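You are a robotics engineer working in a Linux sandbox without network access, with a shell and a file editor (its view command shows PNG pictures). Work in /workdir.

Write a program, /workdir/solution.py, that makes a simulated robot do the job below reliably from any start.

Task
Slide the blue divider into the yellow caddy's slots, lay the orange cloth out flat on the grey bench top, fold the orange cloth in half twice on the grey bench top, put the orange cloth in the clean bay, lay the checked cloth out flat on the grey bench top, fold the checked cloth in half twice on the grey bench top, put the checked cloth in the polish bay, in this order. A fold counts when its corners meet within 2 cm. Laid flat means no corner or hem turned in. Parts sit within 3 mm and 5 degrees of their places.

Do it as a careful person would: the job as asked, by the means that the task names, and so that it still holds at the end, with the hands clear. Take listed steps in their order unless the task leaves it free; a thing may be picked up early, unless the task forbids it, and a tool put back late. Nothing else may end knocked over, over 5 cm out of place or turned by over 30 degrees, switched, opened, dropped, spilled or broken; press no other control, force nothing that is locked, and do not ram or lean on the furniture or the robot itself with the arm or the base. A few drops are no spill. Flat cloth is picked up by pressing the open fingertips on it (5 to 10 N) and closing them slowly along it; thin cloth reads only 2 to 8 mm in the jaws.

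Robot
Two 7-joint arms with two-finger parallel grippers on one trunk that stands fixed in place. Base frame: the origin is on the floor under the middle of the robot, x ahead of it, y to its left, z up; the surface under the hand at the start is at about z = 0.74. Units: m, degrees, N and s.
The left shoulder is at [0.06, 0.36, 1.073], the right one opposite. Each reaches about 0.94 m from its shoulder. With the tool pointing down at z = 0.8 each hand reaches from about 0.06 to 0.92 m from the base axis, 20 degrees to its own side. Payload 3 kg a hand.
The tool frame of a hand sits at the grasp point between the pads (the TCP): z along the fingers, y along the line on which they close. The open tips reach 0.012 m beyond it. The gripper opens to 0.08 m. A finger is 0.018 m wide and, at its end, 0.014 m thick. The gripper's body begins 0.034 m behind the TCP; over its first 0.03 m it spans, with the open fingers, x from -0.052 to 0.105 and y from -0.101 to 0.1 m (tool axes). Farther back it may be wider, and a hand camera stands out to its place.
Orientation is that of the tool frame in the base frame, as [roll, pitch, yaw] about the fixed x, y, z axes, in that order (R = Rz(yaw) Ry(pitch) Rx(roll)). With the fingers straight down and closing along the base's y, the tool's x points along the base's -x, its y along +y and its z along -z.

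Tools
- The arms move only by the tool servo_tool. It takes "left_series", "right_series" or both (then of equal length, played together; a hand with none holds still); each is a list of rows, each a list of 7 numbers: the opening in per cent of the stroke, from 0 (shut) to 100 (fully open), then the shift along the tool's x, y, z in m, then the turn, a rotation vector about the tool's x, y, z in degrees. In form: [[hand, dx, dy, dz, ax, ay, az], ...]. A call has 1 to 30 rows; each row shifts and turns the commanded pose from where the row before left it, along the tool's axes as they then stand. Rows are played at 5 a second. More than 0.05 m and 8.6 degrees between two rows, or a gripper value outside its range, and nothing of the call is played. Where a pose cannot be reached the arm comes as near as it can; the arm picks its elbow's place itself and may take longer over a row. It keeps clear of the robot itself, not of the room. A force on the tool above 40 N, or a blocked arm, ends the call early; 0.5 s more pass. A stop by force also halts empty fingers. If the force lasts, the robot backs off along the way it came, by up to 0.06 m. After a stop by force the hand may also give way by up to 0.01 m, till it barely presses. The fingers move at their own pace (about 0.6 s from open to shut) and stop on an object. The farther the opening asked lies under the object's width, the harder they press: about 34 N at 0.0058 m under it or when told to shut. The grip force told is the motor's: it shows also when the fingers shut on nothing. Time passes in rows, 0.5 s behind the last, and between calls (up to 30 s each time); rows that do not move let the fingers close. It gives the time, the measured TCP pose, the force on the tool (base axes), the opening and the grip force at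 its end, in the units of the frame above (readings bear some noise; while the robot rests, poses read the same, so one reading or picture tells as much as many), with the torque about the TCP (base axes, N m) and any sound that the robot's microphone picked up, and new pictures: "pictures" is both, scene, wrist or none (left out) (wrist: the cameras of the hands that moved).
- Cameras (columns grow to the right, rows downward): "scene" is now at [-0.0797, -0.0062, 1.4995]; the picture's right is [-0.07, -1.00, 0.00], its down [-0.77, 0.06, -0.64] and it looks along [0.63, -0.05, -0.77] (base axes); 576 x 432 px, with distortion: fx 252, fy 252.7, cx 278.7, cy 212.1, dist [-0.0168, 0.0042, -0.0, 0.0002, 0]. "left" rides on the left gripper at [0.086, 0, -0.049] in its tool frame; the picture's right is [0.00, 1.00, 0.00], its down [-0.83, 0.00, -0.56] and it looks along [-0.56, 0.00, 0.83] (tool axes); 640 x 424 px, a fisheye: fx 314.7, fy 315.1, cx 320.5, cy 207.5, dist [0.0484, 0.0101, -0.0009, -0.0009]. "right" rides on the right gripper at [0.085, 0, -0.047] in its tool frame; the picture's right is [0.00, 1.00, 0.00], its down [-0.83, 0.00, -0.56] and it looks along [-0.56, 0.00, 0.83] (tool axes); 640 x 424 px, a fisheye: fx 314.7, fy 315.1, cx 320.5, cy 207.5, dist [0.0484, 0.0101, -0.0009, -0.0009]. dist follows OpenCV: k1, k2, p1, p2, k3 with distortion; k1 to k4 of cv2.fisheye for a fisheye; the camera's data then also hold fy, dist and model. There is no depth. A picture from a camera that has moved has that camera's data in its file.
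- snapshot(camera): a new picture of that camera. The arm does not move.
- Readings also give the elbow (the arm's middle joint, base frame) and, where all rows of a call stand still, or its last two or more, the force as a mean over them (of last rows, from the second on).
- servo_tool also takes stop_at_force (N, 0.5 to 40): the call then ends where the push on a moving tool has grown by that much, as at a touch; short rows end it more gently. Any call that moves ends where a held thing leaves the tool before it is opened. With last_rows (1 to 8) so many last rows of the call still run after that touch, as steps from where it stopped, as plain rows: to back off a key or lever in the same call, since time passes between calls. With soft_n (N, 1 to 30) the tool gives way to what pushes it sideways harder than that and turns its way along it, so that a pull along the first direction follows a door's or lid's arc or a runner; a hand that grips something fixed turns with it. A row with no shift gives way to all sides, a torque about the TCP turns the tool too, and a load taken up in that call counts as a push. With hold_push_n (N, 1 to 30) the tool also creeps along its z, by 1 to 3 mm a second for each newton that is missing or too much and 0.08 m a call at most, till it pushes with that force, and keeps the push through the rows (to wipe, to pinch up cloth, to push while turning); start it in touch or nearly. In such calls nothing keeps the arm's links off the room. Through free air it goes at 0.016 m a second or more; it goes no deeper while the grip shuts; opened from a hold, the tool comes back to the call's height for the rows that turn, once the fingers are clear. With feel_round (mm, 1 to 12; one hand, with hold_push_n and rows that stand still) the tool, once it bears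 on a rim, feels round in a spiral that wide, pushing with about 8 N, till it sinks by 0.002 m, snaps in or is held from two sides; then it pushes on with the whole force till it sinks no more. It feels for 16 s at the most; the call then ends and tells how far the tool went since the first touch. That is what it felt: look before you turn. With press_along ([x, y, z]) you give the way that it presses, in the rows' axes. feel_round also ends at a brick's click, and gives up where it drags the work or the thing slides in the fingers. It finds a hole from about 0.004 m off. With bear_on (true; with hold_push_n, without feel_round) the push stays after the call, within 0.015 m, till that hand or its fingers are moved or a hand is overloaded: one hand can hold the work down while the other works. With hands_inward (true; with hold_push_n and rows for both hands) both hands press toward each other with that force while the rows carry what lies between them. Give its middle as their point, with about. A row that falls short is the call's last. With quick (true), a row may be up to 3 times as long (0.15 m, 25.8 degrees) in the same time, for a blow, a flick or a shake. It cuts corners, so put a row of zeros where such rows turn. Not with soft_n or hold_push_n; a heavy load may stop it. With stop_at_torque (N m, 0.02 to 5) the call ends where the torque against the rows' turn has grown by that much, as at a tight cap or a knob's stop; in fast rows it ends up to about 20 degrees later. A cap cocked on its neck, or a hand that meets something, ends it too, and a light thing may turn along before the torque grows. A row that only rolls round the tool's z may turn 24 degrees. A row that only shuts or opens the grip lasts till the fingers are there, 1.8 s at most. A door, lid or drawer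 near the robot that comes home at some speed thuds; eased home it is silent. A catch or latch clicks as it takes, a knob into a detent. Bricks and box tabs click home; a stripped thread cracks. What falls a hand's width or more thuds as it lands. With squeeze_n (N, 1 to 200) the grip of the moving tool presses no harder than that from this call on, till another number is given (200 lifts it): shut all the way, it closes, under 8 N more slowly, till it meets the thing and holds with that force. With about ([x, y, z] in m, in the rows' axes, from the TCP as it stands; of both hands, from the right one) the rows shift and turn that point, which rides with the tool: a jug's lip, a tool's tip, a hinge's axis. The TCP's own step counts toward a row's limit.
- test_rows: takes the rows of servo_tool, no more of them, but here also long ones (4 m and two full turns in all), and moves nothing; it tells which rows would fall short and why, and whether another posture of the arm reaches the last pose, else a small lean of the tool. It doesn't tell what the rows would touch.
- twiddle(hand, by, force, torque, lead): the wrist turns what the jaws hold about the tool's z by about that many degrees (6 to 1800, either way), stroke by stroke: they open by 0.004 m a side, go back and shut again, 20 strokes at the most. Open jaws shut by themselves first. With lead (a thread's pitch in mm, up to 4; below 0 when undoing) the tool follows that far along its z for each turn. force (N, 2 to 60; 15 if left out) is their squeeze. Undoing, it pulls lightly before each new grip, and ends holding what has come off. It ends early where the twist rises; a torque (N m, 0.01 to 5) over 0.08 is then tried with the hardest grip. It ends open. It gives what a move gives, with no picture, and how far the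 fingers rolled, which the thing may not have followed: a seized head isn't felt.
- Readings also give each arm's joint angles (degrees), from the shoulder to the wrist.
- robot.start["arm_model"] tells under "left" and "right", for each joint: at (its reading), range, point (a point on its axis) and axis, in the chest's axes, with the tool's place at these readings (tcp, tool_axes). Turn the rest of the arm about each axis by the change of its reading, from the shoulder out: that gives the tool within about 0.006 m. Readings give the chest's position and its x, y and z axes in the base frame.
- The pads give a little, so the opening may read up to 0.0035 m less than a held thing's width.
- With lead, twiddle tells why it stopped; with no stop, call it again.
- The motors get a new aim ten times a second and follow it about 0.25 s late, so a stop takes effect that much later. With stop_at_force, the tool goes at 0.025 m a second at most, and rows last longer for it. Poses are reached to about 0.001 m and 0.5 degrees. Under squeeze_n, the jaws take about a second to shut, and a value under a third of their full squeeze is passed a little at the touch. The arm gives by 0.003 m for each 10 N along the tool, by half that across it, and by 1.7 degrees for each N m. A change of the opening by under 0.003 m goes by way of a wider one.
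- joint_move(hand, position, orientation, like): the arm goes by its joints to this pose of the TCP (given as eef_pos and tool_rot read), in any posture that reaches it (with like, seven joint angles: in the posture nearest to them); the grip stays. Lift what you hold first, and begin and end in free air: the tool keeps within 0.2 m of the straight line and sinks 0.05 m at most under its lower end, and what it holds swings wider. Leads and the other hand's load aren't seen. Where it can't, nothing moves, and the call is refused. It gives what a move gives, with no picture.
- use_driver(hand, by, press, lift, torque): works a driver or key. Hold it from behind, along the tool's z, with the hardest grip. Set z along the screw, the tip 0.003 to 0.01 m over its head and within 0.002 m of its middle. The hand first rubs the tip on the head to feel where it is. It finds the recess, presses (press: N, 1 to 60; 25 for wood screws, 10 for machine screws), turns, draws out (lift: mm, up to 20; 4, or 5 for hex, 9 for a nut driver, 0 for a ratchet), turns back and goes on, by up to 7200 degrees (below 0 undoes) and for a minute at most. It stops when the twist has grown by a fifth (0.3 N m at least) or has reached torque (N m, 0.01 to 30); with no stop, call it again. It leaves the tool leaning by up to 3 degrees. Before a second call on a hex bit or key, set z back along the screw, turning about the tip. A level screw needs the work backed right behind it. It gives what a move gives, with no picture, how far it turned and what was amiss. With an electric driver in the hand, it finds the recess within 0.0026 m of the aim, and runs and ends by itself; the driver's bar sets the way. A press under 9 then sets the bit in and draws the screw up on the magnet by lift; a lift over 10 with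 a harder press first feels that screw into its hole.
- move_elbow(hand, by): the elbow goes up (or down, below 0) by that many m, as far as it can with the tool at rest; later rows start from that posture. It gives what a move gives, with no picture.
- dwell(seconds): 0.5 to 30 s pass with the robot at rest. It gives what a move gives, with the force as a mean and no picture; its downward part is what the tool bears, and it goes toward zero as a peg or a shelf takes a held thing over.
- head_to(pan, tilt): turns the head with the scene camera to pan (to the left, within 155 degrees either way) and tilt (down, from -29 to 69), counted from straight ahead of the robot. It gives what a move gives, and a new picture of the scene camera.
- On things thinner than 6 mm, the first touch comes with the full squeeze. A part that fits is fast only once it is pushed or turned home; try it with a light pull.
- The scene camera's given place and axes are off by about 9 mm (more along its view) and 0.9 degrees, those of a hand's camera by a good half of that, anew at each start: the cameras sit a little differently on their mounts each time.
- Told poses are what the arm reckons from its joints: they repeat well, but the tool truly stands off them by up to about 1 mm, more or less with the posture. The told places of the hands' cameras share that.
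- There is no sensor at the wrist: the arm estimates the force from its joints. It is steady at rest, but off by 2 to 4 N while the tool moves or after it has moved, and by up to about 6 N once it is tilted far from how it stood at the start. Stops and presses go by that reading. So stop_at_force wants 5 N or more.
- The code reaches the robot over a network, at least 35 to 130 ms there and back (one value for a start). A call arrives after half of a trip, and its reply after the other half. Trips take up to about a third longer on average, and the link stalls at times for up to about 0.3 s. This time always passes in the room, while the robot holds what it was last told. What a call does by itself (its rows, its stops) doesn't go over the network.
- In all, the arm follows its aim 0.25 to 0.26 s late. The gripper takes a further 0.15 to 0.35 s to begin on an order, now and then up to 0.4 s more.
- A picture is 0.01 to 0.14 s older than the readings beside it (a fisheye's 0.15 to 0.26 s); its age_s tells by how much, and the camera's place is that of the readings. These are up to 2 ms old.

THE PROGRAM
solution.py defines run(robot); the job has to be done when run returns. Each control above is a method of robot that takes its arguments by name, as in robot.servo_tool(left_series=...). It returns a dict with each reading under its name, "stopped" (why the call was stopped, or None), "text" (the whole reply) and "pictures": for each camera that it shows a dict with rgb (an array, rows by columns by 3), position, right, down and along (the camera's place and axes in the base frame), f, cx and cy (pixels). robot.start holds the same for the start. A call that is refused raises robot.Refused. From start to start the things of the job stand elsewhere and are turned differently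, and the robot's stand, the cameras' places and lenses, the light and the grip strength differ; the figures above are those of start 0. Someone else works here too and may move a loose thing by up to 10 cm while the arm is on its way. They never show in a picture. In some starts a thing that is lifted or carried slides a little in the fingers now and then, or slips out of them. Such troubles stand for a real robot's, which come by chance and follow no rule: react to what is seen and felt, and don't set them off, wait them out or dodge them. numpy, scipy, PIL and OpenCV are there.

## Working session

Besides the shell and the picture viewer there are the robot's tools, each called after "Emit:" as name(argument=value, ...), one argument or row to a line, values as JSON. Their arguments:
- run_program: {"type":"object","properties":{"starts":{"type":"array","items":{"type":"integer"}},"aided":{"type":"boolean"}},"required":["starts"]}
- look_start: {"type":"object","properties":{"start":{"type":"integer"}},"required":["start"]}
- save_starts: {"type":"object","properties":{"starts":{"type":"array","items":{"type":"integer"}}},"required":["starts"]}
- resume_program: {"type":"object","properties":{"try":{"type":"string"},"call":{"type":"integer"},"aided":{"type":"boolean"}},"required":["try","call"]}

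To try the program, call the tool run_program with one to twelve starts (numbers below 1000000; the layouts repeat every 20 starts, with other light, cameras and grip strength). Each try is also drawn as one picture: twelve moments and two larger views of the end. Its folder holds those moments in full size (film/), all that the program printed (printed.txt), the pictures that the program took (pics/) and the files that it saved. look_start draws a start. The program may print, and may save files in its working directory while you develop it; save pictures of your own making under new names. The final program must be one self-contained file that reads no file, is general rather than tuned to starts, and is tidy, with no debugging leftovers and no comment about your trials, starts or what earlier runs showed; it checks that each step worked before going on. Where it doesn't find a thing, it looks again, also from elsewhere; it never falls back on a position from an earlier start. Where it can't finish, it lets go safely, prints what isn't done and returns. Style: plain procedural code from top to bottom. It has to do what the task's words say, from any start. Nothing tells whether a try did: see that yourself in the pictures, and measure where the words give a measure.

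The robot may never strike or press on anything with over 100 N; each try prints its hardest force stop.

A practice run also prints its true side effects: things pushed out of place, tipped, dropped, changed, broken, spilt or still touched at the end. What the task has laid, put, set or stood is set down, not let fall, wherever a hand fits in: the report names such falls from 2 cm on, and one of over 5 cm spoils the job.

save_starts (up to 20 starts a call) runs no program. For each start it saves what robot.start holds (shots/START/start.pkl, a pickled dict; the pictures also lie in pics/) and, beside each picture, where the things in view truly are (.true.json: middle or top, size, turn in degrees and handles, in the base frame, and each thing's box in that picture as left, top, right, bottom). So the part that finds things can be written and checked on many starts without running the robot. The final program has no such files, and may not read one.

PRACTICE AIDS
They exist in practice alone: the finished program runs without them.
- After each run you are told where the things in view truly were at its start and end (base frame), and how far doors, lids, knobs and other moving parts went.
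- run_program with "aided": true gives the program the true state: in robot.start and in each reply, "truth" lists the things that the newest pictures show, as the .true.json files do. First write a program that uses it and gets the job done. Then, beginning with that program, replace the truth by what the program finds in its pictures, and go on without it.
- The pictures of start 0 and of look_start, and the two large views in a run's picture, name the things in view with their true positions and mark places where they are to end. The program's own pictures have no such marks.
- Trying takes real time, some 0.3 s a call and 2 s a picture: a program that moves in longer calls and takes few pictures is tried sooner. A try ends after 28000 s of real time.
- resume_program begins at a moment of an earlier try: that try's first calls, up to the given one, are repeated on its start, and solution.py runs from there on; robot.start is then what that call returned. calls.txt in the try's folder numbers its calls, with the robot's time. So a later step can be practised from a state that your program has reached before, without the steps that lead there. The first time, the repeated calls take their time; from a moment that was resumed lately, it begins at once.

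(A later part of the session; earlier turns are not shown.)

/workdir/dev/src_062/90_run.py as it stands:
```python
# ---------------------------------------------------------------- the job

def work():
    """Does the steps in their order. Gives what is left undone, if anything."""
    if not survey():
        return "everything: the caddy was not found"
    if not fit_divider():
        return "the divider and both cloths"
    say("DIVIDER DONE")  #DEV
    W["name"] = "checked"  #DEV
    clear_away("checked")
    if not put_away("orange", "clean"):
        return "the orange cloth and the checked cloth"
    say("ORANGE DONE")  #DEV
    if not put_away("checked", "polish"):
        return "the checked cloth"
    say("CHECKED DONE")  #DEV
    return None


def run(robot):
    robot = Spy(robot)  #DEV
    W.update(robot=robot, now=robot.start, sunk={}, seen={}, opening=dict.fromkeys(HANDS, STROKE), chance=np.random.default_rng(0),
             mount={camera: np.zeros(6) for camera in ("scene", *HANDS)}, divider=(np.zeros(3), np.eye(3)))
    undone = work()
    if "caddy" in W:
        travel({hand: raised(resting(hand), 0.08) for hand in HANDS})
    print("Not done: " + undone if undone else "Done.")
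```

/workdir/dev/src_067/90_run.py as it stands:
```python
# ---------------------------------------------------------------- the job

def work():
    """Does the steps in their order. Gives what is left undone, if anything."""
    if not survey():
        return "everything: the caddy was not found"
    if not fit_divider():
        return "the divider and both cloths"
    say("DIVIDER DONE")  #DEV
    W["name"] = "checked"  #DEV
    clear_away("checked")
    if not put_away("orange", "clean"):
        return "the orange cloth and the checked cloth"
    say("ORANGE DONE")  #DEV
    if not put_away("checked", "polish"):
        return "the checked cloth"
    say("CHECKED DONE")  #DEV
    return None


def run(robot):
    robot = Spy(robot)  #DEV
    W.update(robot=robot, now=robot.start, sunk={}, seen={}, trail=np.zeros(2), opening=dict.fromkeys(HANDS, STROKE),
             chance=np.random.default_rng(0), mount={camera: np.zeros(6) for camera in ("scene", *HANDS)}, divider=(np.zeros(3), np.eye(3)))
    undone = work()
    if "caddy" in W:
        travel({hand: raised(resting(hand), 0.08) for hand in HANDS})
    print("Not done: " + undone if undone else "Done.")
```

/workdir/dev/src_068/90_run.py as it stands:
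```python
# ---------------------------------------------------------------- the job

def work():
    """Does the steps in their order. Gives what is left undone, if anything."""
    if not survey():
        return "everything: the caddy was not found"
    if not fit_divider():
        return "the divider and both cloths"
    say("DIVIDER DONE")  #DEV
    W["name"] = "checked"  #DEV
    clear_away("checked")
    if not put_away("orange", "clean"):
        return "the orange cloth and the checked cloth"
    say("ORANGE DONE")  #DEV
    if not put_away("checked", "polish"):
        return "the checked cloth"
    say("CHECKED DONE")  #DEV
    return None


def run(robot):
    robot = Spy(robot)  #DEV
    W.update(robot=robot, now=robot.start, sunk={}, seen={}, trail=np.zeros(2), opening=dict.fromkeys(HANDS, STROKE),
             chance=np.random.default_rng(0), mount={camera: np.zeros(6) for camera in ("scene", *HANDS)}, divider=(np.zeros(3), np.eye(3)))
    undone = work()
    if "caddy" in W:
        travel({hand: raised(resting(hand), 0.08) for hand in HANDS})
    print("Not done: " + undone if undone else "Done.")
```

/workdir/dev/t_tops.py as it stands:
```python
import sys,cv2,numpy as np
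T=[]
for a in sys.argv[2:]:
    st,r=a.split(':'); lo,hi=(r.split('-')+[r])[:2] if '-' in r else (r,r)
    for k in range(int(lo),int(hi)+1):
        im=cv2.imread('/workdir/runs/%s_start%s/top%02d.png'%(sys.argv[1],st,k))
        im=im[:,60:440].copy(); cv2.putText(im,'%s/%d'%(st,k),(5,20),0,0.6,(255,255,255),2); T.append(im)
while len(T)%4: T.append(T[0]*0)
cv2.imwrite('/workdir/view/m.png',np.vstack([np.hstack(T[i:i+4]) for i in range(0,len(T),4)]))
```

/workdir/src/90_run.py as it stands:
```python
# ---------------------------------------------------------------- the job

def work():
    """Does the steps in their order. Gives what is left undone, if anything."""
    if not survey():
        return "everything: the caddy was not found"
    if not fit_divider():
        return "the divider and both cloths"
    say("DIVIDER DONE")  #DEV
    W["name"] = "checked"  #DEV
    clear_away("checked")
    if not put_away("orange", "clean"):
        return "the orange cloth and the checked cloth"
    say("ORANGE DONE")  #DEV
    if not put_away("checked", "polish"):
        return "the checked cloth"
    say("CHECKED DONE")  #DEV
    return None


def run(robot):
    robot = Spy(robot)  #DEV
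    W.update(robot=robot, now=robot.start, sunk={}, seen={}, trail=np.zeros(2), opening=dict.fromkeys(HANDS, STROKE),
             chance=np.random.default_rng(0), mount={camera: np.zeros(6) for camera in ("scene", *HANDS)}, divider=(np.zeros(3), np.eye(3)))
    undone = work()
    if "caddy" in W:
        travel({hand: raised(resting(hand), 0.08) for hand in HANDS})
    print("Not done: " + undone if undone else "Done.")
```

```bash
cd /workdir; python3 dev/t_line.py 068; python3 dev/t_ear.py 068 | grep che; python3 dev/t_f6.py 068;  python3 dev/t_f3.py 068; python3 dev/t_tops.py 068 200:2-9 209:2-9
```

```text
200 VV 4:.30V 5:.31P[3.3/7] 6:.67P[2.6/2.6] 7:.93[2/2]H0 8:.69S 9:.97 <F1[2/2] 10:ok3> <F2[7]d[4.4] 11:ok8>[5.2][4.4] STOWED12 ##CHECKED 313## t=313 

201 VV 4:.30V 5:.30P[4.4/0] 6:.31P[9/2] 7:.62P[3.1/2] 8:.68 9:.70P[2.9/2.6] 10:.74[2/6]H2 11:.75S 12:.96 <F1[2/2] 13:ok7> <F2[3.4]d[4.2] 14:ok17>[5.2][4.2] STOWED12 ##CHECKED 372## t=372 

202 VV 4:.31V 5:.38P[2/4.3] 6:.90*^[2/2]H2 7:.82S 8:.97 <F1[2/2] 9:ok4> <F2[6]d[3.9] 10:ok9>[2.9][3.9] STOWED13 ##CHECKED 275## t=275 

203 VV 4:.30V 5:.31P[2/3.6] 6:.49P[2/3.3] 7:.97 8:.98[2/2]H0 9:.70S 10:.98 <F1[2/2] 11:ok5> <F2[3.3]d[3.9] 12:ok12>[2.7][3.9] STOWED13 ##CHECKED 325## t=325 

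204 VV 4:.30V 5:.32P[4.0/6] 6:.53P[4.0/2] 7:.63P[2.6/2] 8:.70P[3.6/2] 9:.70P[2/2] 10:.80 11:.79[3.4/2]H2 12:.85S t=312 

205 VV 4:.30V 5:.31P[2/5.0] 6:.58P[2/2]H9 7:.83S 8:.98 <F1[2/2] 9:ok4> <F2[3.2]d[4.0] 10:ok9>[3.6][4.0] STOWED14 ##CHECKED 273## t=273 

206 VV 4:.29V 5:.31P[2.7/2] 6:.60P[3.4/3.0] 7:.75 8:.75[3.8/2]H0 9:.40P****[18/10]! 10:.81P***[2.7/2] 11:.92^[2/11]H0 t=299 

207 VV 4:.29V 5:.31P[3.9/2] 6:.53P[4.4/2] 7:.62P^[2.8/2] 8:.69P[3.0/2] 9:.61 10:.62P[11/3.0]H9 11:.73S 12:.95[2/2]H0 t=322 

208 VV 4:.29V 5:.31P[2/0] 6:.32P[2/0] 7:.33 8:.35P[0/3.2] 9:.36P[2.7/2.9] 10:.69P[2/2]H9 11:.79S 12:.95^[10/2]H0 13:.76S t=300 

209 VV 4:.29V 5:.31P[2.9/3.8] 6:.51 7:.55P[2.7/2] 8:.86 9:.83^[2/2]H2 10:.62S 11:.98 <F1^[2/2] 12:ok4> <F2[3.4]d[10] 13:BAD97> U.30D[2] t=302 

210 VV 4:.28V 5:.38P[2/2] 6:.82 7:.84[2/10]H0 8:.55S*~ 9:.58S*~ 10:.65S*~ 11:.78S 12:.89~ 13:.89^[2/2]H0 14:.67S*~ t=307 

211 VV 4:.29V 5:.31P^[3.0/2] 6:.55P[4.8/2] 7:.62 8:.62P[2/3.0]H9 9:.75S 10:.96[2/2]H0 11:.63S 12:.65P[2.7/2]H9 13:.62S 14:.98 <F1[2/2] 15:ok3> <F2[3.0]d[4.2] 16:ok11>[2.7][3.9] STOWED13 ##CHECKED 419## t=419 

200 che p2@23 p3@23 p1@23 p0@23 [. . . .] [. . . .] <3>
201 che p2@21 p3@23 p3@24 p1@24 p0@25 p2@21 p1@23 [. . . .] <7>
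202 che p1@22 p0@23 [. . . .] <4>
203 che p2@23 p3@21 p1@11 [. . . .] [. . . .] [. . . .] <5>
204 che p2@21 p3@23 p0@20 p3@24 p0@20 p3@24
205 che p2@25 [. . . .] <4>
206 che p2@22 p3@24 p0@24 h1@26 p3@23 p0@22 p3@14 p0@23 [11 . . 16] h3@29
207 che p2@23 p3@25 p1@12 p0@24 p2@11 p3@27 p0@24 [. . . .]
208 che p2@22 p3@24 p2@23 p3@22 p2@20 p3@23 [. . . .]
209 che p2@23 p3@24 h1@16 h0@8 [. . . .] <4>
210 che p1@23 p0@20
211 che p2@22 p3@22 p1@15 p0@24 [11 . . .] [. . . .] <3>
068 200 che ['6.7', '4.4'] | gath u +140 -135 v  +8  +8 | drag u +120 -118 v  -7  -2 | clos u +111 -107 v  -4  +1 | hang 14 8.
068 201 che ['3.4', '4.2'] | gath u +138 -132 v  +8  +6 | drag u +112 -111 v  -1  -1 | clos u  +97 -105 v  +2  -1 | hang 23 17.
068 202 che ['5.5', '3.9'] | gath u +136 -137 v +10  +5 | drag u +121 -122 v  -8  -7 | clos u +109 -108 v  -3  -1 | hang 29 9.
068 203 che ['3.3', '3.9'] | gath u +138 -133 v  +5  +5 | drag u +121 -119 v -12  -6 | clos u +109 -106 v  -6  -2 | hang 22 12.
068 205 che ['3.2', '4.0'] | gath u +138 -137 v +13  +8 | drag u +117 -123 v  -3  -7 | clos u +109 -108 v  +0  -1 | hang 23 9.
068 209 che ['3.4', '9.9'] | gath u +138 -135 v +12  +8 | drag u +131 -131 v -21 -19 | clos u +119 -125 v -14 -16 | hang 62 97.
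068 211 che ['3.0', '4.2'] | gath u +138 -136 v  +9  +7 | drag u +123 -115 v -13  -2 | clos u +111 -106 v  -6  +1 | hang 16 11.
200 strip(top-bot) near u +1 v -3 far u -2 v -2 | fold ( -0, -2, 8) ( -0, +2, 7) ( -0, +2, 2) ( -3, -3, 1) max  8 True 137 140 136 141
                                                edge   ( +2, -2, 7) ( +0, +2, 5) ( -0, +2, 2) ( -6, -2, 1) max  9 4.4
                                                stowed ( +6, -2, 6) ( -4, -2, 6) ( -4, +2,11) ( +4, +2,11) max 12 STOWED [134. 137.] out [83. 86.] area 0.94 PA
201 strip(top-bot) near u +1 v +2 far u -2 v +0 | fold ( -2, -2,16) ( +3, -6, 8) ( +2, +2, 7) (-10, +2, 1) max 17 True 133 140 141 143
                                                edge   ( -1, -0,14) ( +1, -6, 7) ( +1, +0, 6) (-12, +2, 1) max 17 4.2
                                                stowed ( +6, -4, 5) ( -4, -4, 7) ( -4, +4, 8) ( +4, +4,13) max 12 STOWED [137. 139.] out [81. 82.] area 0.96 PA
202 strip(top-bot) near u -1 v +3 far u +1 v +1 | fold ( -0, +2, 9) ( +3, -2, 5) ( -0, +2, 3) ( -4, -2, 1) max  9 True 137 138 138 142
                                                edge   ( +1, +2, 7) ( +1, -2, 4) ( -1, +2, 3) ( -7, -2, 1) max 11 3.9
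                                                stowed ( +2, -4, 5) ( -3, -5, 6) ( -2, +4, 9) ( +3, +5,12) max 13 STOWED [139. 137.] out [79. 80.] area 0.96 PA
203 strip(top-bot) near u -2 v -0 far u +1 v +4 | fold ( -0, +0,12) ( +3, +0, 6) ( -0, -1, 2) ( -4, +1, 1) max 12 True 135 141 141 141
                                                edge   ( +2, +2, 9) ( +2, -0, 6) ( -2, -2, 2) ( -6, +0, 1) max 11 3.9
                                                stowed ( +1, -3, 6) ( -4, -6, 7) ( -1, +3, 8) ( +2, +6, 8) max 13 STOWED [138. 137.] out [79. 82.] area 0.95 PA
205 strip(top-bot) near u +1 v -1 far u -2 v +2 | fold ( -2, +0, 6) ( +4, -2, 5) ( +2, -0, 2) ( -4, +0, 1) max  9 True 136 136 142 145
                                                edge   ( -0, +0, 7) ( +4, -3, 6) ( +0, +0, 2) ( -6, +0, 1) max 11 4.0
                                                stowed (+12, -2, 5) ( -0, -4, 5) ( -2, +2, 7) ( +0, +4,10) max 14 STOWED [138. 139.] out [73. 74.] area 0.96 PA
209 strip(top-bot) near u -2 v -3 far u -4 v +1 | fold (-15,+30, 1) (+15,-36,19) (+26,-30, 1) (-30,+49, 5) max 97 False 134 175 179 125
211 strip(top-bot) near u -2 v +2 far u +1 v -2 | fold ( -2, +2, 9) ( +2, -2,10) ( +4, -2, 1) ( -4, +2, 1) max 11 True 137 141 138 140
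                                                edge   ( -0, +4, 8) ( +0, -1, 9) ( +2, -3, 1) ( -6, +1, 1) max 10 3.9
                                                stowed ( +4, -0, 5) ( -2, -4, 5) ( -4, +0, 7) ( +2, +8, 9) max 13 STOWED [138. 139.] out [79. 82.] area 0.97 PA
```

View /workdir/view/m.png

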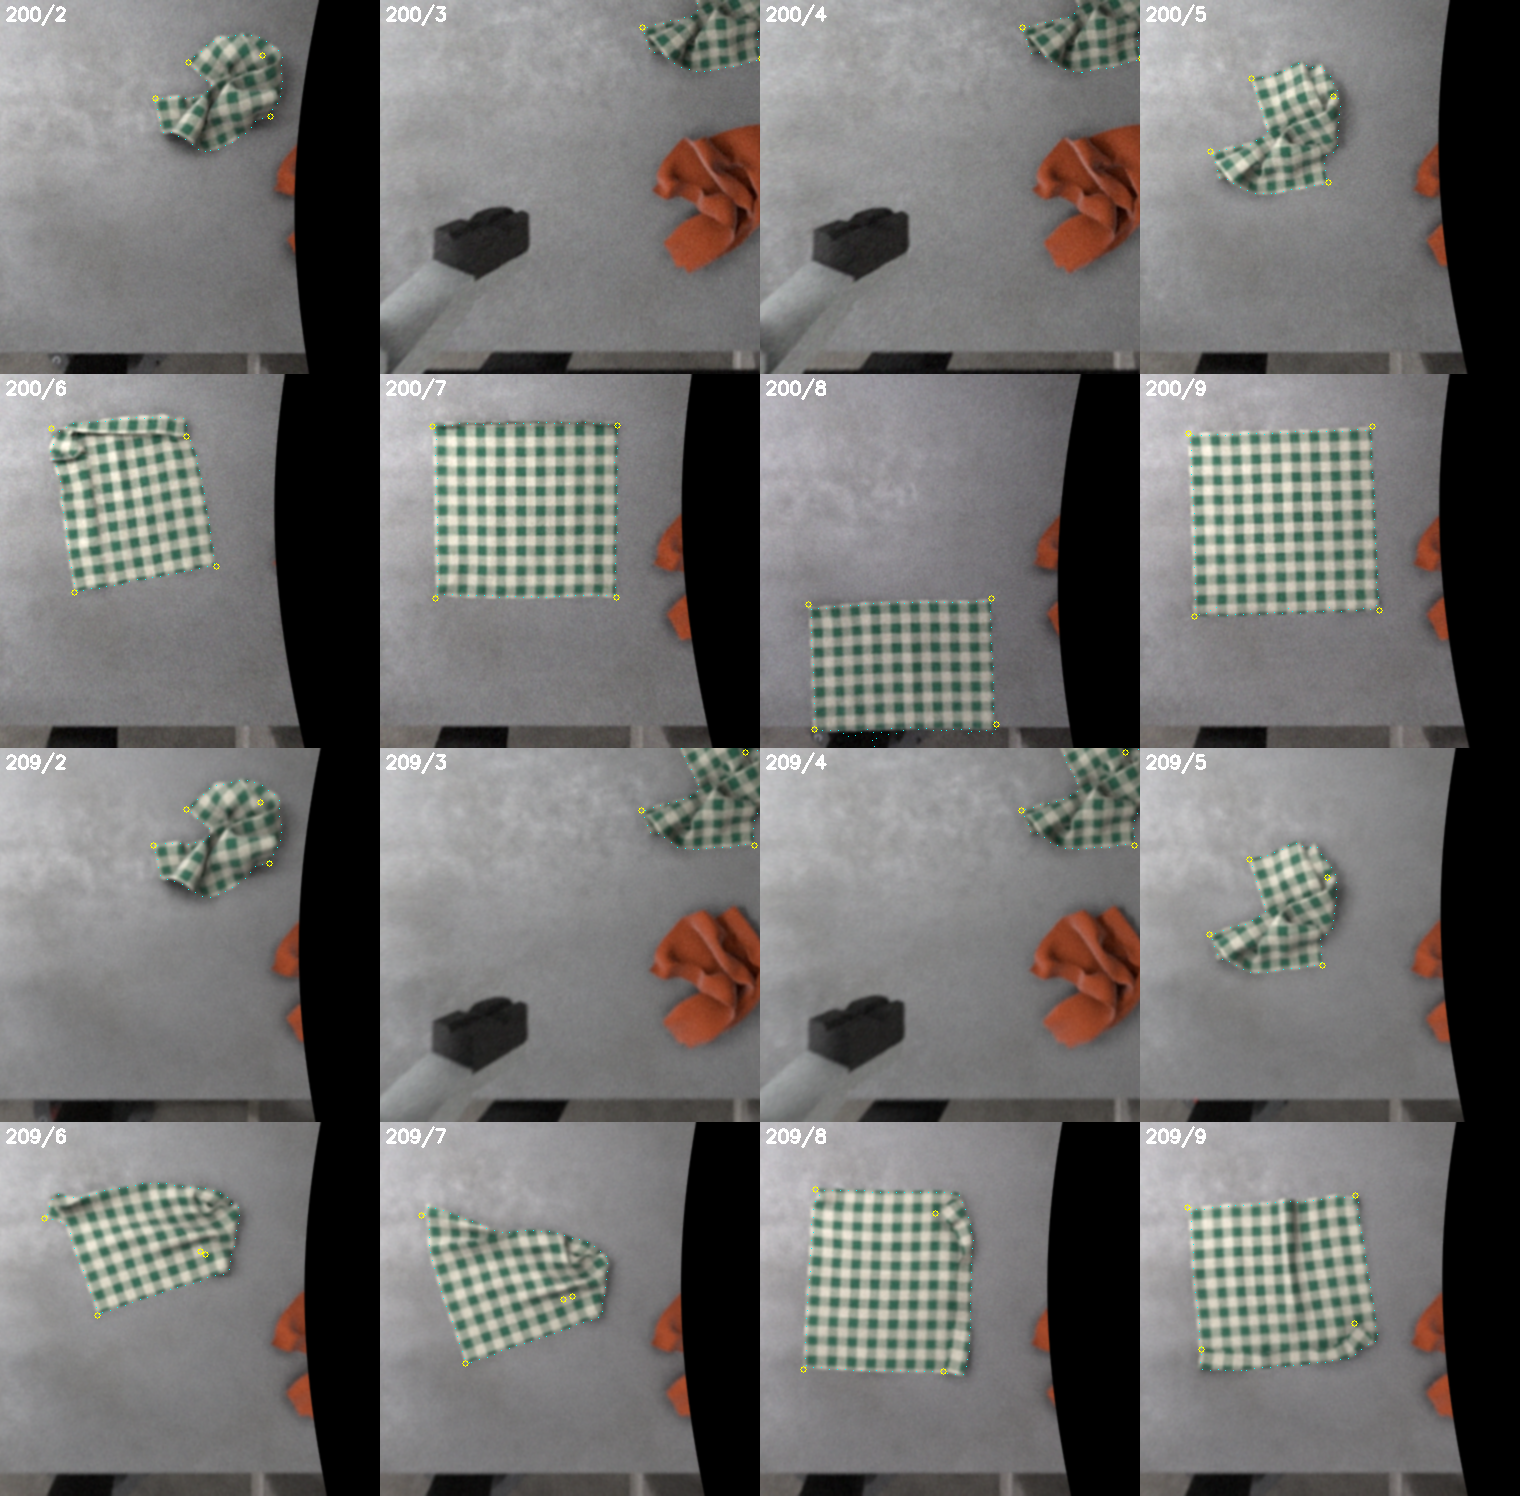

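```bash
cd /workdir && ls && wc -l src/*.py && cat build.sh && cat dev/aid.py | head -80
```

```text
__pycache__
build.sh
dev
pics
runs
shots
solution.py
src
start0
view
  185 src/10_motion.py
  322 src/20_vision.py
  145 src/30_divider.py
  150 src/40_cloth.py
  144 src/50_handling.py
  243 src/60_flat.py
  220 src/70_fold.py
   28 src/90_run.py
 1437 total
#!/bin/bash
# build.sh dev [runfile] | final
cd /workdir/src
if [ "$1" = final ]; then cat [0-8]*.py 90_run.py | grep -v '#DEV' > ../solution.py
else cat [0-8]*.py ../dev/aid.py ../dev/res.py ${2:-90_run.py} > ../solution.py; fi
python3 -m py_compile ../solution.py && wc -l ../solution.py

import time
STARTS={0: [0.543, 0.2934, 0.9866], 1: [0.4734, 0.2556, 1.0824], 2: [0.5218, 0.212, 1.0417], 3: [0.5691, 0.2068, 1.0203], 4: [0.5251, 0.1282, 0.9927], 5: [0.6208, 0.2337, 1.0762], 6: [0.5815, 0.1917, 0.9908], 7: [0.5793, 0.2485, 0.992], 8: [0.5557, 0.1659, 1.095], 9: [0.6393, 0.2428, 1.0041], 10: [0.4792, 0.0734, 0.9965], 11: [0.6127, 0.2671, 1.0768], 12: [0.5164, 0.1738, 1.0063], 13: [0.5843, 0.2169, 1.0846], 14: [0.6298, 0.282, 1.0693], 15: [0.5476, 0.2002, 1.0675], 16: [0.5257, 0.1527, 0.9993], 17: [0.534, 0.1495, 1.0515], 18: [0.5488, 0.2823, 1.0899], 19: [0.6439, 0.2283, 1.0689]}
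LOG=open("log.txt","w")
T0=time.time()
def log(*a):
    print(*a,file=LOG,flush=True)
def start_no():
    p=np.array(W["robot"].start["left_eef_pos"])
    return min(STARTS,key=lambda i:np.linalg.norm(p-STARTS[i]))
TR={}
def note(r):
    if r and r.get("truth"):
        for o in r["truth"]: TR[o["name"]]=o
def truth(name):
    t=TR.get(name)
    if name=="blue divider" and t: return (t["centre"],t["yaw"],t["tilt"])
    if name=="yellow wiper caddy" and not t: return {"centre":None}
    return t
class Spy:
    def __init__(s,r):
        s.r=r; s.start=r.start; s.Refused=r.Refused; s.n=0; note(r.start)
    def __getattr__(s,k):
        f=getattr(s.r,k)
        def g(**kw):
            out=f(**kw); s.n+=1; note(out)
            if out.get("stopped") and "as much as was asked" not in out["stopped"]: log("   STOP call",s.n,out["stopped"][:150])
            return out
        return g

def say(tag="",hands=("left","right")):
    n = W["now"]
    log(tag, "#%d t=%.0f(%.0f)" % (W["robot"].n,n["clock"],time.time()-T0), *["| %s %s F%s w%.1f" % (h[0].upper(), np.round(n[h + "_eef_pos"],4).tolist(), n[h + "_wrist_force"], 1000*n[h + "_grip_width"]) for h in hands], "elb %.2f" % (n["right_elbow"][1]-W.get("wall",0)), np.round(n["right_joint angles"]).astype(int).tolist())
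def cl(name,tag="",cam=None):
    if cam and TR: photo(cam)
    t = truth(name+" cloth")
    if not t: return
    c=np.array(t["own_corners"])
    log("   ",tag, name[:3], np.round(c*1000).astype(int).tolist(), "open",t["lies_open"], "top",t["top_z"],"sides",np.round(1000*np.linalg.norm(c-np.roll(c,-1,0),axis=1)).astype(int).tolist())
    return c
SHOT=[0]
def snapshot_log(name,outline):
    import pickle
    SHOT[0]+=1
    say("look%02d"%SHOT[0],[])
    cl(name,"seen")
    x0,y0=W["front"]-0.03,W["wall"]
    v,_=top_view(W["picture"],(x0,x0+0.56),(y0,y0+0.72),BENCH+0.003,0.0015)
    v=np.clip(balanced(v)*130,0,255).astype(np.uint8)[:,:,::-1].copy()
    px=lambda p:(int((p[1]-y0)/0.0015),int((p[0]-x0)/0.0015))
    if outline is not None:
        for p in outline[::3]: cv2.circle(v,px(p),0,(255,255,0),-1)
    t=truth(name+" cloth")
    if t:
        for p in t["own_corners"]: cv2.circle(v,px(p),3,(0,255,255),1)
    cv2.imwrite("top%02d.png"%SHOT[0],v[::-1,::-1])
    pickle.dump(dict(name=name,outline=outline,truth=t,call=W["robot"].n,W={k:W[k] for k in ("front","wall","caddy","mount","picture")}),open("top%02d.pkl"%SHOT[0],"wb"))
def tr(name=None):
    return np.array(truth((name or W["name"])+" cloth")["own_corners"])
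def off_true(points):
    if not truth(W["name"]+" cloth"): return None
    return np.round(1000*np.linalg.norm(tr()[None,:,:2]-np.array(points)[:,None],axis=2).min(1))
def pairs(name):
    if not truth(name+" cloth"): return None
    t=tr(name); return np.round(np.sort([np.linalg.norm(p-q) for k,p in enumerate(t) for q in t[:k]])*1000)

PATIENCE=2000
```

```bash
cd /workdir && cat src/10_motion.py src/20_vision.py
```

```text
import cv2
import numpy as np
from scipy.optimize import least_squares
from scipy.spatial.transform import Rotation

# Measures of the bench, the parts and the hands (m).
BENCH = 0.74
FLOOR = BENCH + 0.004
CADDY = np.array([0.3793, 0.1995, 0.054])
LABEL = np.array([0.0402, 0.12, 0.0])
BAY = 0.095
DIVIDER = np.array([0.189, 0.004, 0.067])
OFF_MIDDLE = 0.022
CLOTH = 0.274
TIP = 0.012
FINGER = 0.018
STROKE = 0.08
PRESS = 0.0022
PINCH = 0.04
LENS = np.array([0.086, 0.0, -0.049])
SHOULDER = {"left": np.array([0.06, 0.36]), "right": np.array([0.06, -0.36])}
MID_HEADING = {"left": -55.0, "right": 55.0}
HANDS = ("left", "right")

# Steps that fail are tried again until the robot's clock shows this many seconds.
PATIENCE = 3600

# What is known of the robot and the room during a run.
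W = {}


# ---------------------------------------------------------------- moving
# A pose is [x, y, z, heading, lean, roll]. With no lean or roll the fingers point
# down, close across the heading, and the hand's camera looks along the heading.

def unit(v):
    return v / np.linalg.norm(v)


def bearing(v):
    return np.degrees(np.arctan2(v[1], v[0]))


def toward(heading):
    return np.array([np.cos(np.radians(heading)), np.sin(np.radians(heading))])


def wrap(angle, middle, span=360.0):
    return (angle - middle + span / 2) % span - span / 2 + middle


def spin(heading):
    return Rotation.from_euler("z", heading, degrees=True).as_matrix()


def tool_axes(p):
    return Rotation.from_euler("ZYX", [p[3], -p[4], p[5]], degrees=True).as_matrix() * [-1, 1, -1]


def pose(hand):
    axes = Rotation.from_euler("xyz", W["now"][hand + "_tool_rot"], degrees=True).as_matrix()
    heading, pitch, roll = Rotation.from_matrix(axes * [-1, 1, -1]).as_euler("ZYX", degrees=True)
    return np.array([*W["now"][hand + "_eef_pos"], wrap(heading, MID_HEADING[hand]), -pitch, roll])


def poses(hands):
    return {hand: pose(hand) for hand in hands}


def above(xy, height, heading, lean=0.0, roll=0.0):
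    """The pose with the fingertips this high over the bench."""
    under = TIP * np.cos(np.radians(lean)) + FINGER / 2 * abs(np.sin(np.radians(lean)))
    return np.array([xy[0], xy[1], BENCH + under + height, heading, lean, roll])


def lens_at(x, y, z, heading, lean=-24.0):
    """The pose that brings the hand's camera to this place."""
    p = np.array([x, y, z, heading, lean, 0.0])
    p[:3] -= tool_axes(p) @ LENS
    return p


def raised(p, by):
    return p + [0, 0, by, 0, 0, 0]


def play(paths, openings=None, pressing=False, **options):
    """Plays up to 30 poses a hand, one to a row. With no openings for the rows, those in W["opening"] hold.

    A pressing hand stays above its last pose, and its next rows count from that pose.
    """
    for hand, path in paths.items():
        last, rows = raised(pose(hand), -W["sunk"].pop(hand, 0.0)), []
        for i, p in enumerate(path):
            if openings is not None:
                W["opening"][hand] = float(openings[i])
            axes = tool_axes(last)
            turn = Rotation.from_matrix(axes.T @ tool_axes(p)).as_rotvec(degrees=True)
            rows.append([100 * W["opening"][hand] / STROKE, *(axes.T @ (p[:3] - last[:3])).tolist(), *turn.tolist()])
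            last = p
        options[hand + "_series"] = rows
    W["now"] = W["robot"].servo_tool(**options)
    if pressing and not W["now"]["stopped"]:
        W["sunk"].update({hand: np.clip(pose(hand)[2] - path[-1][2], 0, 0.008) for hand, path in paths.items()})
    return W["now"]["stopped"]


def move(ways, step=0.042, rest=0, **options):
    """Takes each hand through its poses, the hands in step. True if all arrive."""
    ways = {hand: np.atleast_2d(way) for hand, way in ways.items()}
    paths = {hand: [pose(hand)] for hand in ways}
    for i in range(max(len(way) for way in ways.values())):
        legs = {hand: way[min(i, len(way) - 1)] - paths[hand][-1] for hand, way in ways.items()}
        count = max(max(np.linalg.norm(d[:3]) / step, np.abs(d[3:]).sum() / 8.4) for d in legs.values())
        count = max(1, int(np.ceil(count)))
        for hand, d in legs.items():
            paths[hand] += [paths[hand][-1] + d * (k + 1) / count for k in range(count)]
    paths = {hand: path[1:] + path[-1:] * rest for hand, path in paths.items()}
    lead = next(iter(paths))
    while paths[lead]:
        part = {hand: path[:30] for hand, path in paths.items()}
        stopped, done = play(part, **options), 30
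        off = [np.abs(pose(hand) - path[-1]) for hand, path in part.items()]
        if stopped and "left the tool" in stopped and held(ways):
            # A thick pinch of cloth has only settled in the fingers.
            done = max(1, np.argmin([np.abs(p - pose(lead))[:3].sum() for p in part[lead]]))
        elif stopped or max(max(d[:3].max() / 0.008, d[3:].max() / 4) for d in off) > 1:
            if not (stopped and "as much as" in stopped): log("   SHORT", np.round(off, 3).tolist(), W["now"]["text"].split("\n")[-1][:250])  #DEV
            return False
        paths = {hand: path[done:] for hand, path in paths.items()}
    return True


def grip(hands, opening, rows=1, **options):
    """Sets the opening of these hands, which stand still."""
    for hand in hands:
        W["opening"][hand] = opening
    return play({hand: [pose(hand)] * rows for hand in hands}, **options)


def width(hand):
    return W["now"][hand + "_grip_width"]


def held(hands):
    return all(0.0012 < width(hand) < 0.02 for hand in hands)


def let_go(hands, opening=0.035, away=(0, 0, 0.06)):
    grip(hands, opening)
    move({hand: pose(hand) + [*away, 0, 0, 0] for hand in hands}, step=0.025)


def straighten(hand):
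    """Swings the elbow back over the line from the shoulder to the hand, away from the wall."""
    p, q = pose(hand), W["now"][hand + "_joint angles"]
    aim, mirror = bearing(p[:2] - SHOULDER[hand]), -1 if hand == "left" else 1
    like = [mirror * aim, q[1], 0.0, q[3], 0.0, q[5], mirror * (aim - p[3])]
    log("   straighten", hand, q)  #DEV
    try:
        W["now"] = W["robot"].joint_move(hand=hand, position=p[:3].tolist(), orientation=W["now"][hand + "_tool_rot"], like=[float(a) for a in like])
    except W["robot"].Refused:
        log("   REFUSED")  #DEV
        pass


def travel(goals, height=0.10, **options):
    """Brings free hands to their goals, the fingertips at least this high on the way."""
    ways, level = {}, BENCH + TIP + height
    for hand, goal in goals.items():
        if abs(W["now"][hand + "_joint angles"][2]) > {"left": 45, "right": 18}[hand]:
            move({hand: raised(pose(hand), max(0, level - pose(hand)[2]))})
            straighten(hand)
        way = np.atleast_2d(goal)
        start = pose(hand)
        ways[hand] = [raised(start, max(0, level - start[2])), raised(way[0], max(0, level - way[0][2])), *way]
    return move(ways, **options)


def resting(hand):
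    """Where a hand waits, out of the other's way."""
    y = W["caddy"][1]
    return above([0.52, y - 0.04], 0.16, -90) if hand == "left" else above([0.60, y - 0.56], 0.20, 80)


# ---------------------------------------------------------------- seeing

def photo(camera):
    return W["robot"].snapshot(camera=camera)["pictures"][camera] | {"name": camera}


def view_from(hand, goal):
    """A picture by this hand from this pose, with both hands open and the other one out of the way."""
    W["opening"].update(left=STROKE, right=STROKE)
    goals = {other: resting(other) for other in HANDS} | {hand: goal}
    if not travel(goals, rest=2):
        for other in HANDS:
            travel({other: resting(other)})
        travel(goals, rest=2)
    return photo(hand)


def placed(picture, mount=None):
    """The camera's place and axes, corrected for how it sits on its mount (mm, degrees)."""
    mount = W["mount"][picture["name"]] if mount is None else mount
    axes = np.stack([picture["right"], picture["down"], picture["along"]], 1)
    return picture["position"] + axes @ mount[:3] / 1000, axes @ Rotation.from_rotvec(mount[3:], degrees=True).as_matrix()


def bend(picture, angle):
    """How far from the picture's middle, in focal lengths, a ray at this angle to the axis shows."""
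    k = picture["dist"]
    if picture["model"] == "fisheye":
        return angle * np.polyval([k[3], k[2], k[1], k[0], 1], angle ** 2)
    slope = np.tan(np.minimum(angle, 1.1))
    return slope * np.polyval([k[4], k[1], k[0], 1], slope ** 2)


def project(picture, points):
    eye, axes = placed(picture)
    d = (points - eye) @ axes
    across = np.linalg.norm(d[..., :2], axis=-1) + 1e-9
    flat = d[..., :2] * (bend(picture, np.arctan2(across, d[..., 2])) / across)[..., None]
    return flat * [picture["f"], picture["fy"]] + [picture["cx"], picture["cy"]]


def sights(picture, pixels):
    """Unit rays through these pixels, in the camera's axes."""
    flat = (pixels - [picture["cx"], picture["cy"]]) / [picture["f"], picture["fy"]]
    radius = np.linalg.norm(flat, axis=-1) + 1e-9
    angles = np.linspace(0, 1.5, 1500)
    angle = np.interp(radius, bend(picture, angles), angles)
    return np.column_stack([flat * (np.sin(angle) / radius)[:, None], np.cos(angle)])


def on_level(picture, rays, z):
    eye, axes = placed(picture)
    d = rays @ axes.T
    return eye[:2] + d[:, :2] * ((z - eye[2]) / np.minimum(d[:, 2], -1e-3))[:, None]


def balanced(rgb):
    """The colours as floats, scaled so that the prevailing grey is 1 in each of them."""
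    some = rgb[::4, ::4].reshape(-1, 3).astype(np.float32)
    total = some.sum(1, keepdims=True)
    grey = some[(np.abs(some / total.clip(1) - 1 / 3).max(1) < 0.12) & (total[:, 0] > 90)]
    return cv2.GaussianBlur(rgb / (np.median(grey, axis=0) if len(grey) else np.float32(100)), (0, 0), 0.7)


def blobs(mask, least):
    """The connected parts of a mask with at least so many pixels, the largest first."""
    count, labels, stats, _ = cv2.connectedComponentsWithStats(mask.astype(np.uint8))
    areas = stats[:, cv2.CC_STAT_AREA]
    return [labels == i for i in sorted(range(1, count), key=lambda i: -areas[i]) if areas[i] >= least]


def rim_of(mask):
    rims, _ = cv2.findContours(mask.astype(np.uint8), cv2.RETR_EXTERNAL, cv2.CHAIN_APPROX_NONE)
    return max(rims, key=len)[:, 0]


def filled(mask):
    return cv2.fillPoly(np.zeros(mask.shape, np.uint8), [rim_of(mask)], 1) > 0


def grown(mask, by):
    return cv2.dilate(mask.astype(np.uint8), cv2.getStructuringElement(cv2.MORPH_ELLIPSE, (2 * by + 1,) * 2)) > 0


def sample(image, pixels):
    pixels = pixels.astype(np.float32)
    return cv2.remap(np.ascontiguousarray(image, np.float32), pixels[..., 0], pixels[..., 1], cv2.INTER_LINEAR)


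def edge_sights(picture, mask, tone, count):
    """Rays along the mask's rim, through the places where the tone changes most steeply."""
    rim = rim_of(mask).astype(float)
    along = np.roll(rim, -3, 0) - np.roll(rim, 3, 0)
    out = along[:, ::-1] * [-1, 1] / np.linalg.norm(along, axis=1, keepdims=True).clip(1e-6)
    inside = np.flatnonzero(((rim > 4) & (rim < np.array(mask.shape[::-1]) - 5)).all(1))
    pick = inside[::max(1, len(inside) // count)]
    if len(pick) < 10:
        return np.zeros((0, 3))
    offsets = np.arange(-3, 3.01, 0.25)
    across = sample(tone, rim[pick, None] + offsets[:, None] * out[pick, None])
    fall = (np.diff(across, axis=1) * (across[:, -1:] - across[:, :1])).sum(2)
    fall = (fall - 0.4 * fall.max(1, keepdims=True)).clip(0) + 1e-9
    return sights(picture, rim[pick] + (fall @ (offsets[1:] - 0.125) / fall.sum(1))[:, None] * out[pick])


def middle_of(picture, mask, z):
    return on_level(picture, sights(picture, np.column_stack([columns, rows])[::5]), z).mean(0)


def top_view(picture, x_range, y_range, z, cell):
    """The picture laid on a level plane: rows run along x, columns along y. Also where it shows that plane."""
    x, y = np.meshgrid(np.arange(*x_range, cell), np.arange(*y_range, cell), indexing="ij")
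    pixels = project(picture, np.stack([x, y, np.full_like(x, z)], -1))
    clear = np.zeros(picture["rgb"].shape[:2], np.float32)
    clear[3:-3, 3:-3] = 1
    if picture["model"] == "fisheye":
        # The hand's own open fingers and palm.
        for side in (-1, 1):
            finger = np.array([[70, 70], [185, 70], [280, 160], [330, 160], [330, 260], [70, 260]]) * [side, 1]
            cv2.fillPoly(clear, [(finger + [picture["cx"], picture["cy"]]).astype(np.int32)], 0)
        clear[int(picture["cy"]) + 150:] = 0
    return sample(picture["rgb"], pixels), sample(clear, pixels) > 0.99


# ---------------------------------------------------------------- the caddy and the divider in pictures

def caddy_marks(picture):
    """The caddy's outline and its labels, as (picture, part, rays)."""
    tone = balanced(picture["rgb"])
    value = (tone[..., 0] + tone[..., 1]) / 2 - tone[..., 2]
    yellow = (value > 0.45 * (tone.mean(2) + 0.05)) & (tone[..., 1] > 0.6 * tone[..., 0])
    parts = blobs(yellow, 600)
    if not parts:
        return []
    marks = []
    for part in parts[:2]:
        if part.sum() > 0.3 * parts[0].sum():
            whole = filled(part)
            marks.append((picture, "caddy", edge_sights(picture, whole, tone - tone.mean(2, keepdims=True), 160)))
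            labels = blobs(whole & ~yellow & (tone[..., 2] > 0.8) & (tone[..., 0] > 0.8), 200)
            for label in labels[:2]:
                if label.sum() > 0.2 * labels[0].sum():
                    marks.append((picture, "label", edge_sights(picture, filled(label), tone, 80)))
    return [mark for mark in marks if len(mark[2])]


def divider_marks(picture, near, within):
    """The outline of the blue thing that shows within so many metres of a point."""
    tone = balanced(picture["rgb"])
    blueness = (tone[..., 2] - tone[..., :2].max(2)) / (tone.mean(2) + 0.1)
    for part in blobs(blueness > 0.17, 150):
        middle = middle_of(picture, part, near[2])
        placed_well = within == np.inf or (np.linalg.norm(middle - near[:2]) < within and middle[0] > W["front"])
        if placed_well and np.percentile(blueness[part], 90) > 0.35:
            rays = edge_sights(picture, filled(part), tone - tone.mean(2, keepdims=True), 400)
            return [(picture, "divider", rays)] if len(rays) else []
    return []


def box(middle, axes, size):
    signs = np.array([[a, b, c] for a in (-1, 1) for b in (-1, 1) for c in (-1, 1)])
    return middle + (signs * size / 2) @ axes.T


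def caddy_shell():
    """Points that span the caddy's outside, about the middle of its foot: its corners and its foot are rounded."""
    return np.array([[*((CADDY[:2] / 2 - 0.009 + (0.009 - inset) * toward(angle)) * [a, b]), z]
                     for z, inset in ((0, 0.004), (0.023, 0), (CADDY[2], 0)) for angle in (0, 45, 90) for a in (-1, 1) for b in (-1, 1)])


def misfit(eye, rays, corners):
    """The angle by which each ray passes outside the convex body with these corners."""
    d = corners - eye
    d /= np.linalg.norm(d, axis=1, keepdims=True)
    ahead = unit(d.mean(0))
    side = np.cross(ahead, [0.6, 0.8, 0.0])
    flat = np.column_stack([d @ side, d @ np.cross(ahead, side)]) / (d @ ahead).clip(0.02)[:, None]
    ring = d[cv2.convexHull(flat.astype(np.float32), returnPoints=False)[:, 0]]
    normals = np.cross(ring, np.roll(ring, -1, 0))
    normals /= (np.linalg.norm(normals, axis=1) + 1e-12)[:, None] * np.where(normals @ ahead > 0, -1, 1)[:, None]
    return (rays @ normals.T).max(1)


def fit(marks, mounts=(0,) * 12, caddy=(0,) * 3, divider=(0,) * 6):
    """Fits the hand cameras' mounts, the caddy and the divider to the marks and gives the median misfit in pixels.

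    The other arguments tell how far each number is likely to be off (mm, degrees); 0 holds it fixed.
    """
    slack = np.array([*mounts, *caddy, *divider], float)
    free, shell = slack > 0, caddy_shell()

    def state(values):
        x = np.zeros(len(slack))
        x[free] = values
        middle, axes = W["divider"]
        return {"mount": W["mount"] | {"left": W["mount"]["left"] + x[:6], "right": W["mount"]["right"] + x[6:12]},
                "caddy": W["caddy"] + x[12:15] / [1000, 1000, 1],
                "divider": (middle + axes @ x[15:18] / 1000, axes @ Rotation.from_rotvec(x[18:], degrees=True).as_matrix())}

    def errors(values):
        s = state(values)
        middle, axes = np.array([*s["caddy"][:2], FLOOR]), spin(s["caddy"][2])
        bodies = {"caddy": [middle + [0, 0, BENCH - FLOOR] + shell @ axes.T],
                  "label": [box(middle + end * BAY * axes[:, 0], axes, LABEL) for end in (-1, 1)],
                  "divider": [box(*s["divider"], DIVIDER)]}
        out = []
        for picture, part, rays in marks:
            eye, turn = placed(picture, s["mount"][picture["name"]])
            out.append(picture["f"] * np.min([misfit(eye, rays @ turn.T, body) for body in bodies[part]], axis=0))
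        return np.concatenate(out)

    def softened(values, scale):
        e = errors(values)
        return np.concatenate([np.sign(e) * scale * np.sqrt(np.log1p((e / scale) ** 2)), 2 * values / slack[free]])

    values = np.zeros(free.sum())
    for scale in (10.0, 2.5, 0.7):
        values = least_squares(softened, values, args=(scale,), max_nfev=15, xtol=1e-4, ftol=1e-4).x
    error = np.median(np.abs(errors(values)))
    W.update(state(values))
    return error


def guess_caddy(marks):
    """Takes the caddy's place roughly from its outline in one picture."""
    points = np.vstack([on_level(picture, rays, BENCH + 0.04) for picture, part, rays in marks if part == "caddy"])
    middle, (a, b), angle = cv2.minAreaRect(points.astype(np.float32))
    W["caddy"] = np.array([*middle, wrap(angle if a > b else angle + 90, 0, 180)])


def find_caddy(picture):
    """Brings the caddy's place up to date, in case it has been moved. False if the picture does not show it well."""
    marks, before = caddy_marks(picture), W["caddy"]
    for afresh in (False, True) if any(part == "caddy" for _, part, _ in marks) else ():
        if afresh:
            guess_caddy(marks)
        if fit(marks, caddy=(50, 50, 20)) < 1.2:
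            if np.abs(W["caddy"] - before)[:2].max() > 0.004: log("CADDY MOVED", np.round(before, 4), np.round(W["caddy"], 4))  #DEV
            return True
    log("NO CADDY")  #DEV
    W["caddy"] = before
    return False


def in_caddy(along, across=0.0):
    """A point given in the caddy's own axes."""
    return W["caddy"][:2] + spin(W["caddy"][2])[:2, :2] @ [along, across]


def by_caddy(points):
    """Points of the base frame in the caddy's own axes."""
    return (points - W["caddy"][:2]) @ spin(W["caddy"][2])[:2, :2]


def word_shape(ink):
    """The inked part of an image at a standard size, fit for correlating."""
    x, y, w, h = cv2.boundingRect((ink > 0.5 * ink.max()).astype(np.uint8))
    shape = cv2.GaussianBlur(cv2.resize(ink[y:y + max(h, 1), x:x + max(w, 1)], (100, 20), interpolation=cv2.INTER_AREA), (0, 0), 1.5)
    return unit(shape - shape.mean() + 1e-9)


def read_labels(pictures):
    """Which end of the caddy each bay is at, from the words on their labels."""
    words = {bay: word_shape(cv2.putText(np.zeros((100, 400), np.uint8), bay.upper(), (20, 75), cv2.FONT_HERSHEY_SIMPLEX, 2.5, 255, 8).astype(np.float32))
             for bay in ("clean", "polish")}
    vote = 0.0
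    for picture in pictures:
        for end in (-1, 1):
            a, b = np.meshgrid(np.linspace(0.017, -0.017, 68), np.linspace(0.056, -0.056, 224), indexing="ij")
            spots = W["caddy"][:2] + np.stack([a + end * BAY, b], -1) @ spin(W["caddy"][2])[:2, :2].T
            grey = sample(picture["rgb"].mean(2), project(picture, np.dstack([spots, np.full_like(a, FLOOR)])))
            seen = word_shape((np.percentile(grey, 75) - grey).clip(0))
            like = {bay: max((word * seen).sum(), (word * seen[::-1, ::-1]).sum()) for bay, word in words.items()}
            vote += end * (like["clean"] - like["polish"])
    log("labels", round(vote, 2))  #DEV
    W["bay"] = {"clean": np.copysign(BAY, vote), "polish": -np.copysign(BAY, vote)}


def find_bench_edges(picture):
    """The bench's front edge and its right edge, behind which a wall stands."""
    x, y = W["caddy"][:2]
    cell = 0.002
    view, clear = top_view(picture, (x - 0.36, x + 0.25), (y - 1.0, y - 0.13), BENCH, cell)
    shade = np.log(cv2.GaussianBlur(view, (0, 0), 1.0) + 5)
    step = np.where(clear[6:] & clear[:-6], (shade[6:] - shade[:-6]).mean(2), 0)
    front = np.argmax(np.percentile(step[:170, -200:], 30, axis=1)) + 3
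    step = np.where(clear[:, 6:] & clear[:, :-6], np.linalg.norm(shade[:, 6:] - shade[:, :-6], axis=2), 0)
    side = np.argmax(np.percentile(step[front + 5:front + 200, :-130], 30, axis=0)) + 3
    W["front"], W["wall"] = x - 0.36 + front * cell, y - 1.0 + side * cell


def survey():
    """Finds the caddy and the bench's edges, and learns from them how the hand cameras sit."""
    marks = caddy_marks(W["robot"].start["pictures"]["scene"] | {"name": "scene"})
    for pan, tilt in ((15, 50), (45, 45), (-30, 45)):
        if not marks:
            W["now"] = W["robot"].head_to(pan=pan, tilt=tilt)
            marks = caddy_marks(photo("scene"))
    if not marks:
        return False
    guess_caddy(marks)
    fit(marks, caddy=(50, 50, 20))
    x, y = W["caddy"][:2]
    tour = [(lens_at(x, y + 0.08, 1.22, 0), lens_at(x - 0.05, y - 0.40, 1.27, 0)),
            (lens_at(x - 0.13, y + 0.10, 1.08, -60, -10), lens_at(x - 0.05, y - 0.36, 1.12, 60, -5)),
            (lens_at(x + 0.08, y + 0.02, 1.03, -90), lens_at(x + 0.05, y - 0.42, 1.00, 100, 10)),
            (lens_at(x - 0.01, y + 0.01, 1.13, -170), None)]
    pictures = []
    for left, right in tour:
        travel({"left": left, "right": resting("right") if right is None else right}, rest=2)
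        pictures += [photo(hand) for hand in (HANDS if right is not None else ["left"])]
    marks = [mark for picture in pictures for mark in caddy_marks(picture)]
    if not marks:
        return False
    error = fit(marks, mounts=(6, 6, 6, 0.6, 0.6, 0.6) * 2, caddy=(50, 50, 20))
    find_bench_edges(pictures[1])
    read_labels(pictures[::2])
    log("survey", round(error, 2), np.round(W["caddy"], 4), "true", truth("yellow wiper caddy")["centre"], "front %.3f wall %.3f" % (W["front"], W["wall"]), W["bay"], np.round(W["mount"]["left"], 1), np.round(W["mount"]["right"], 1))  #DEV
    return error < 1.5
```

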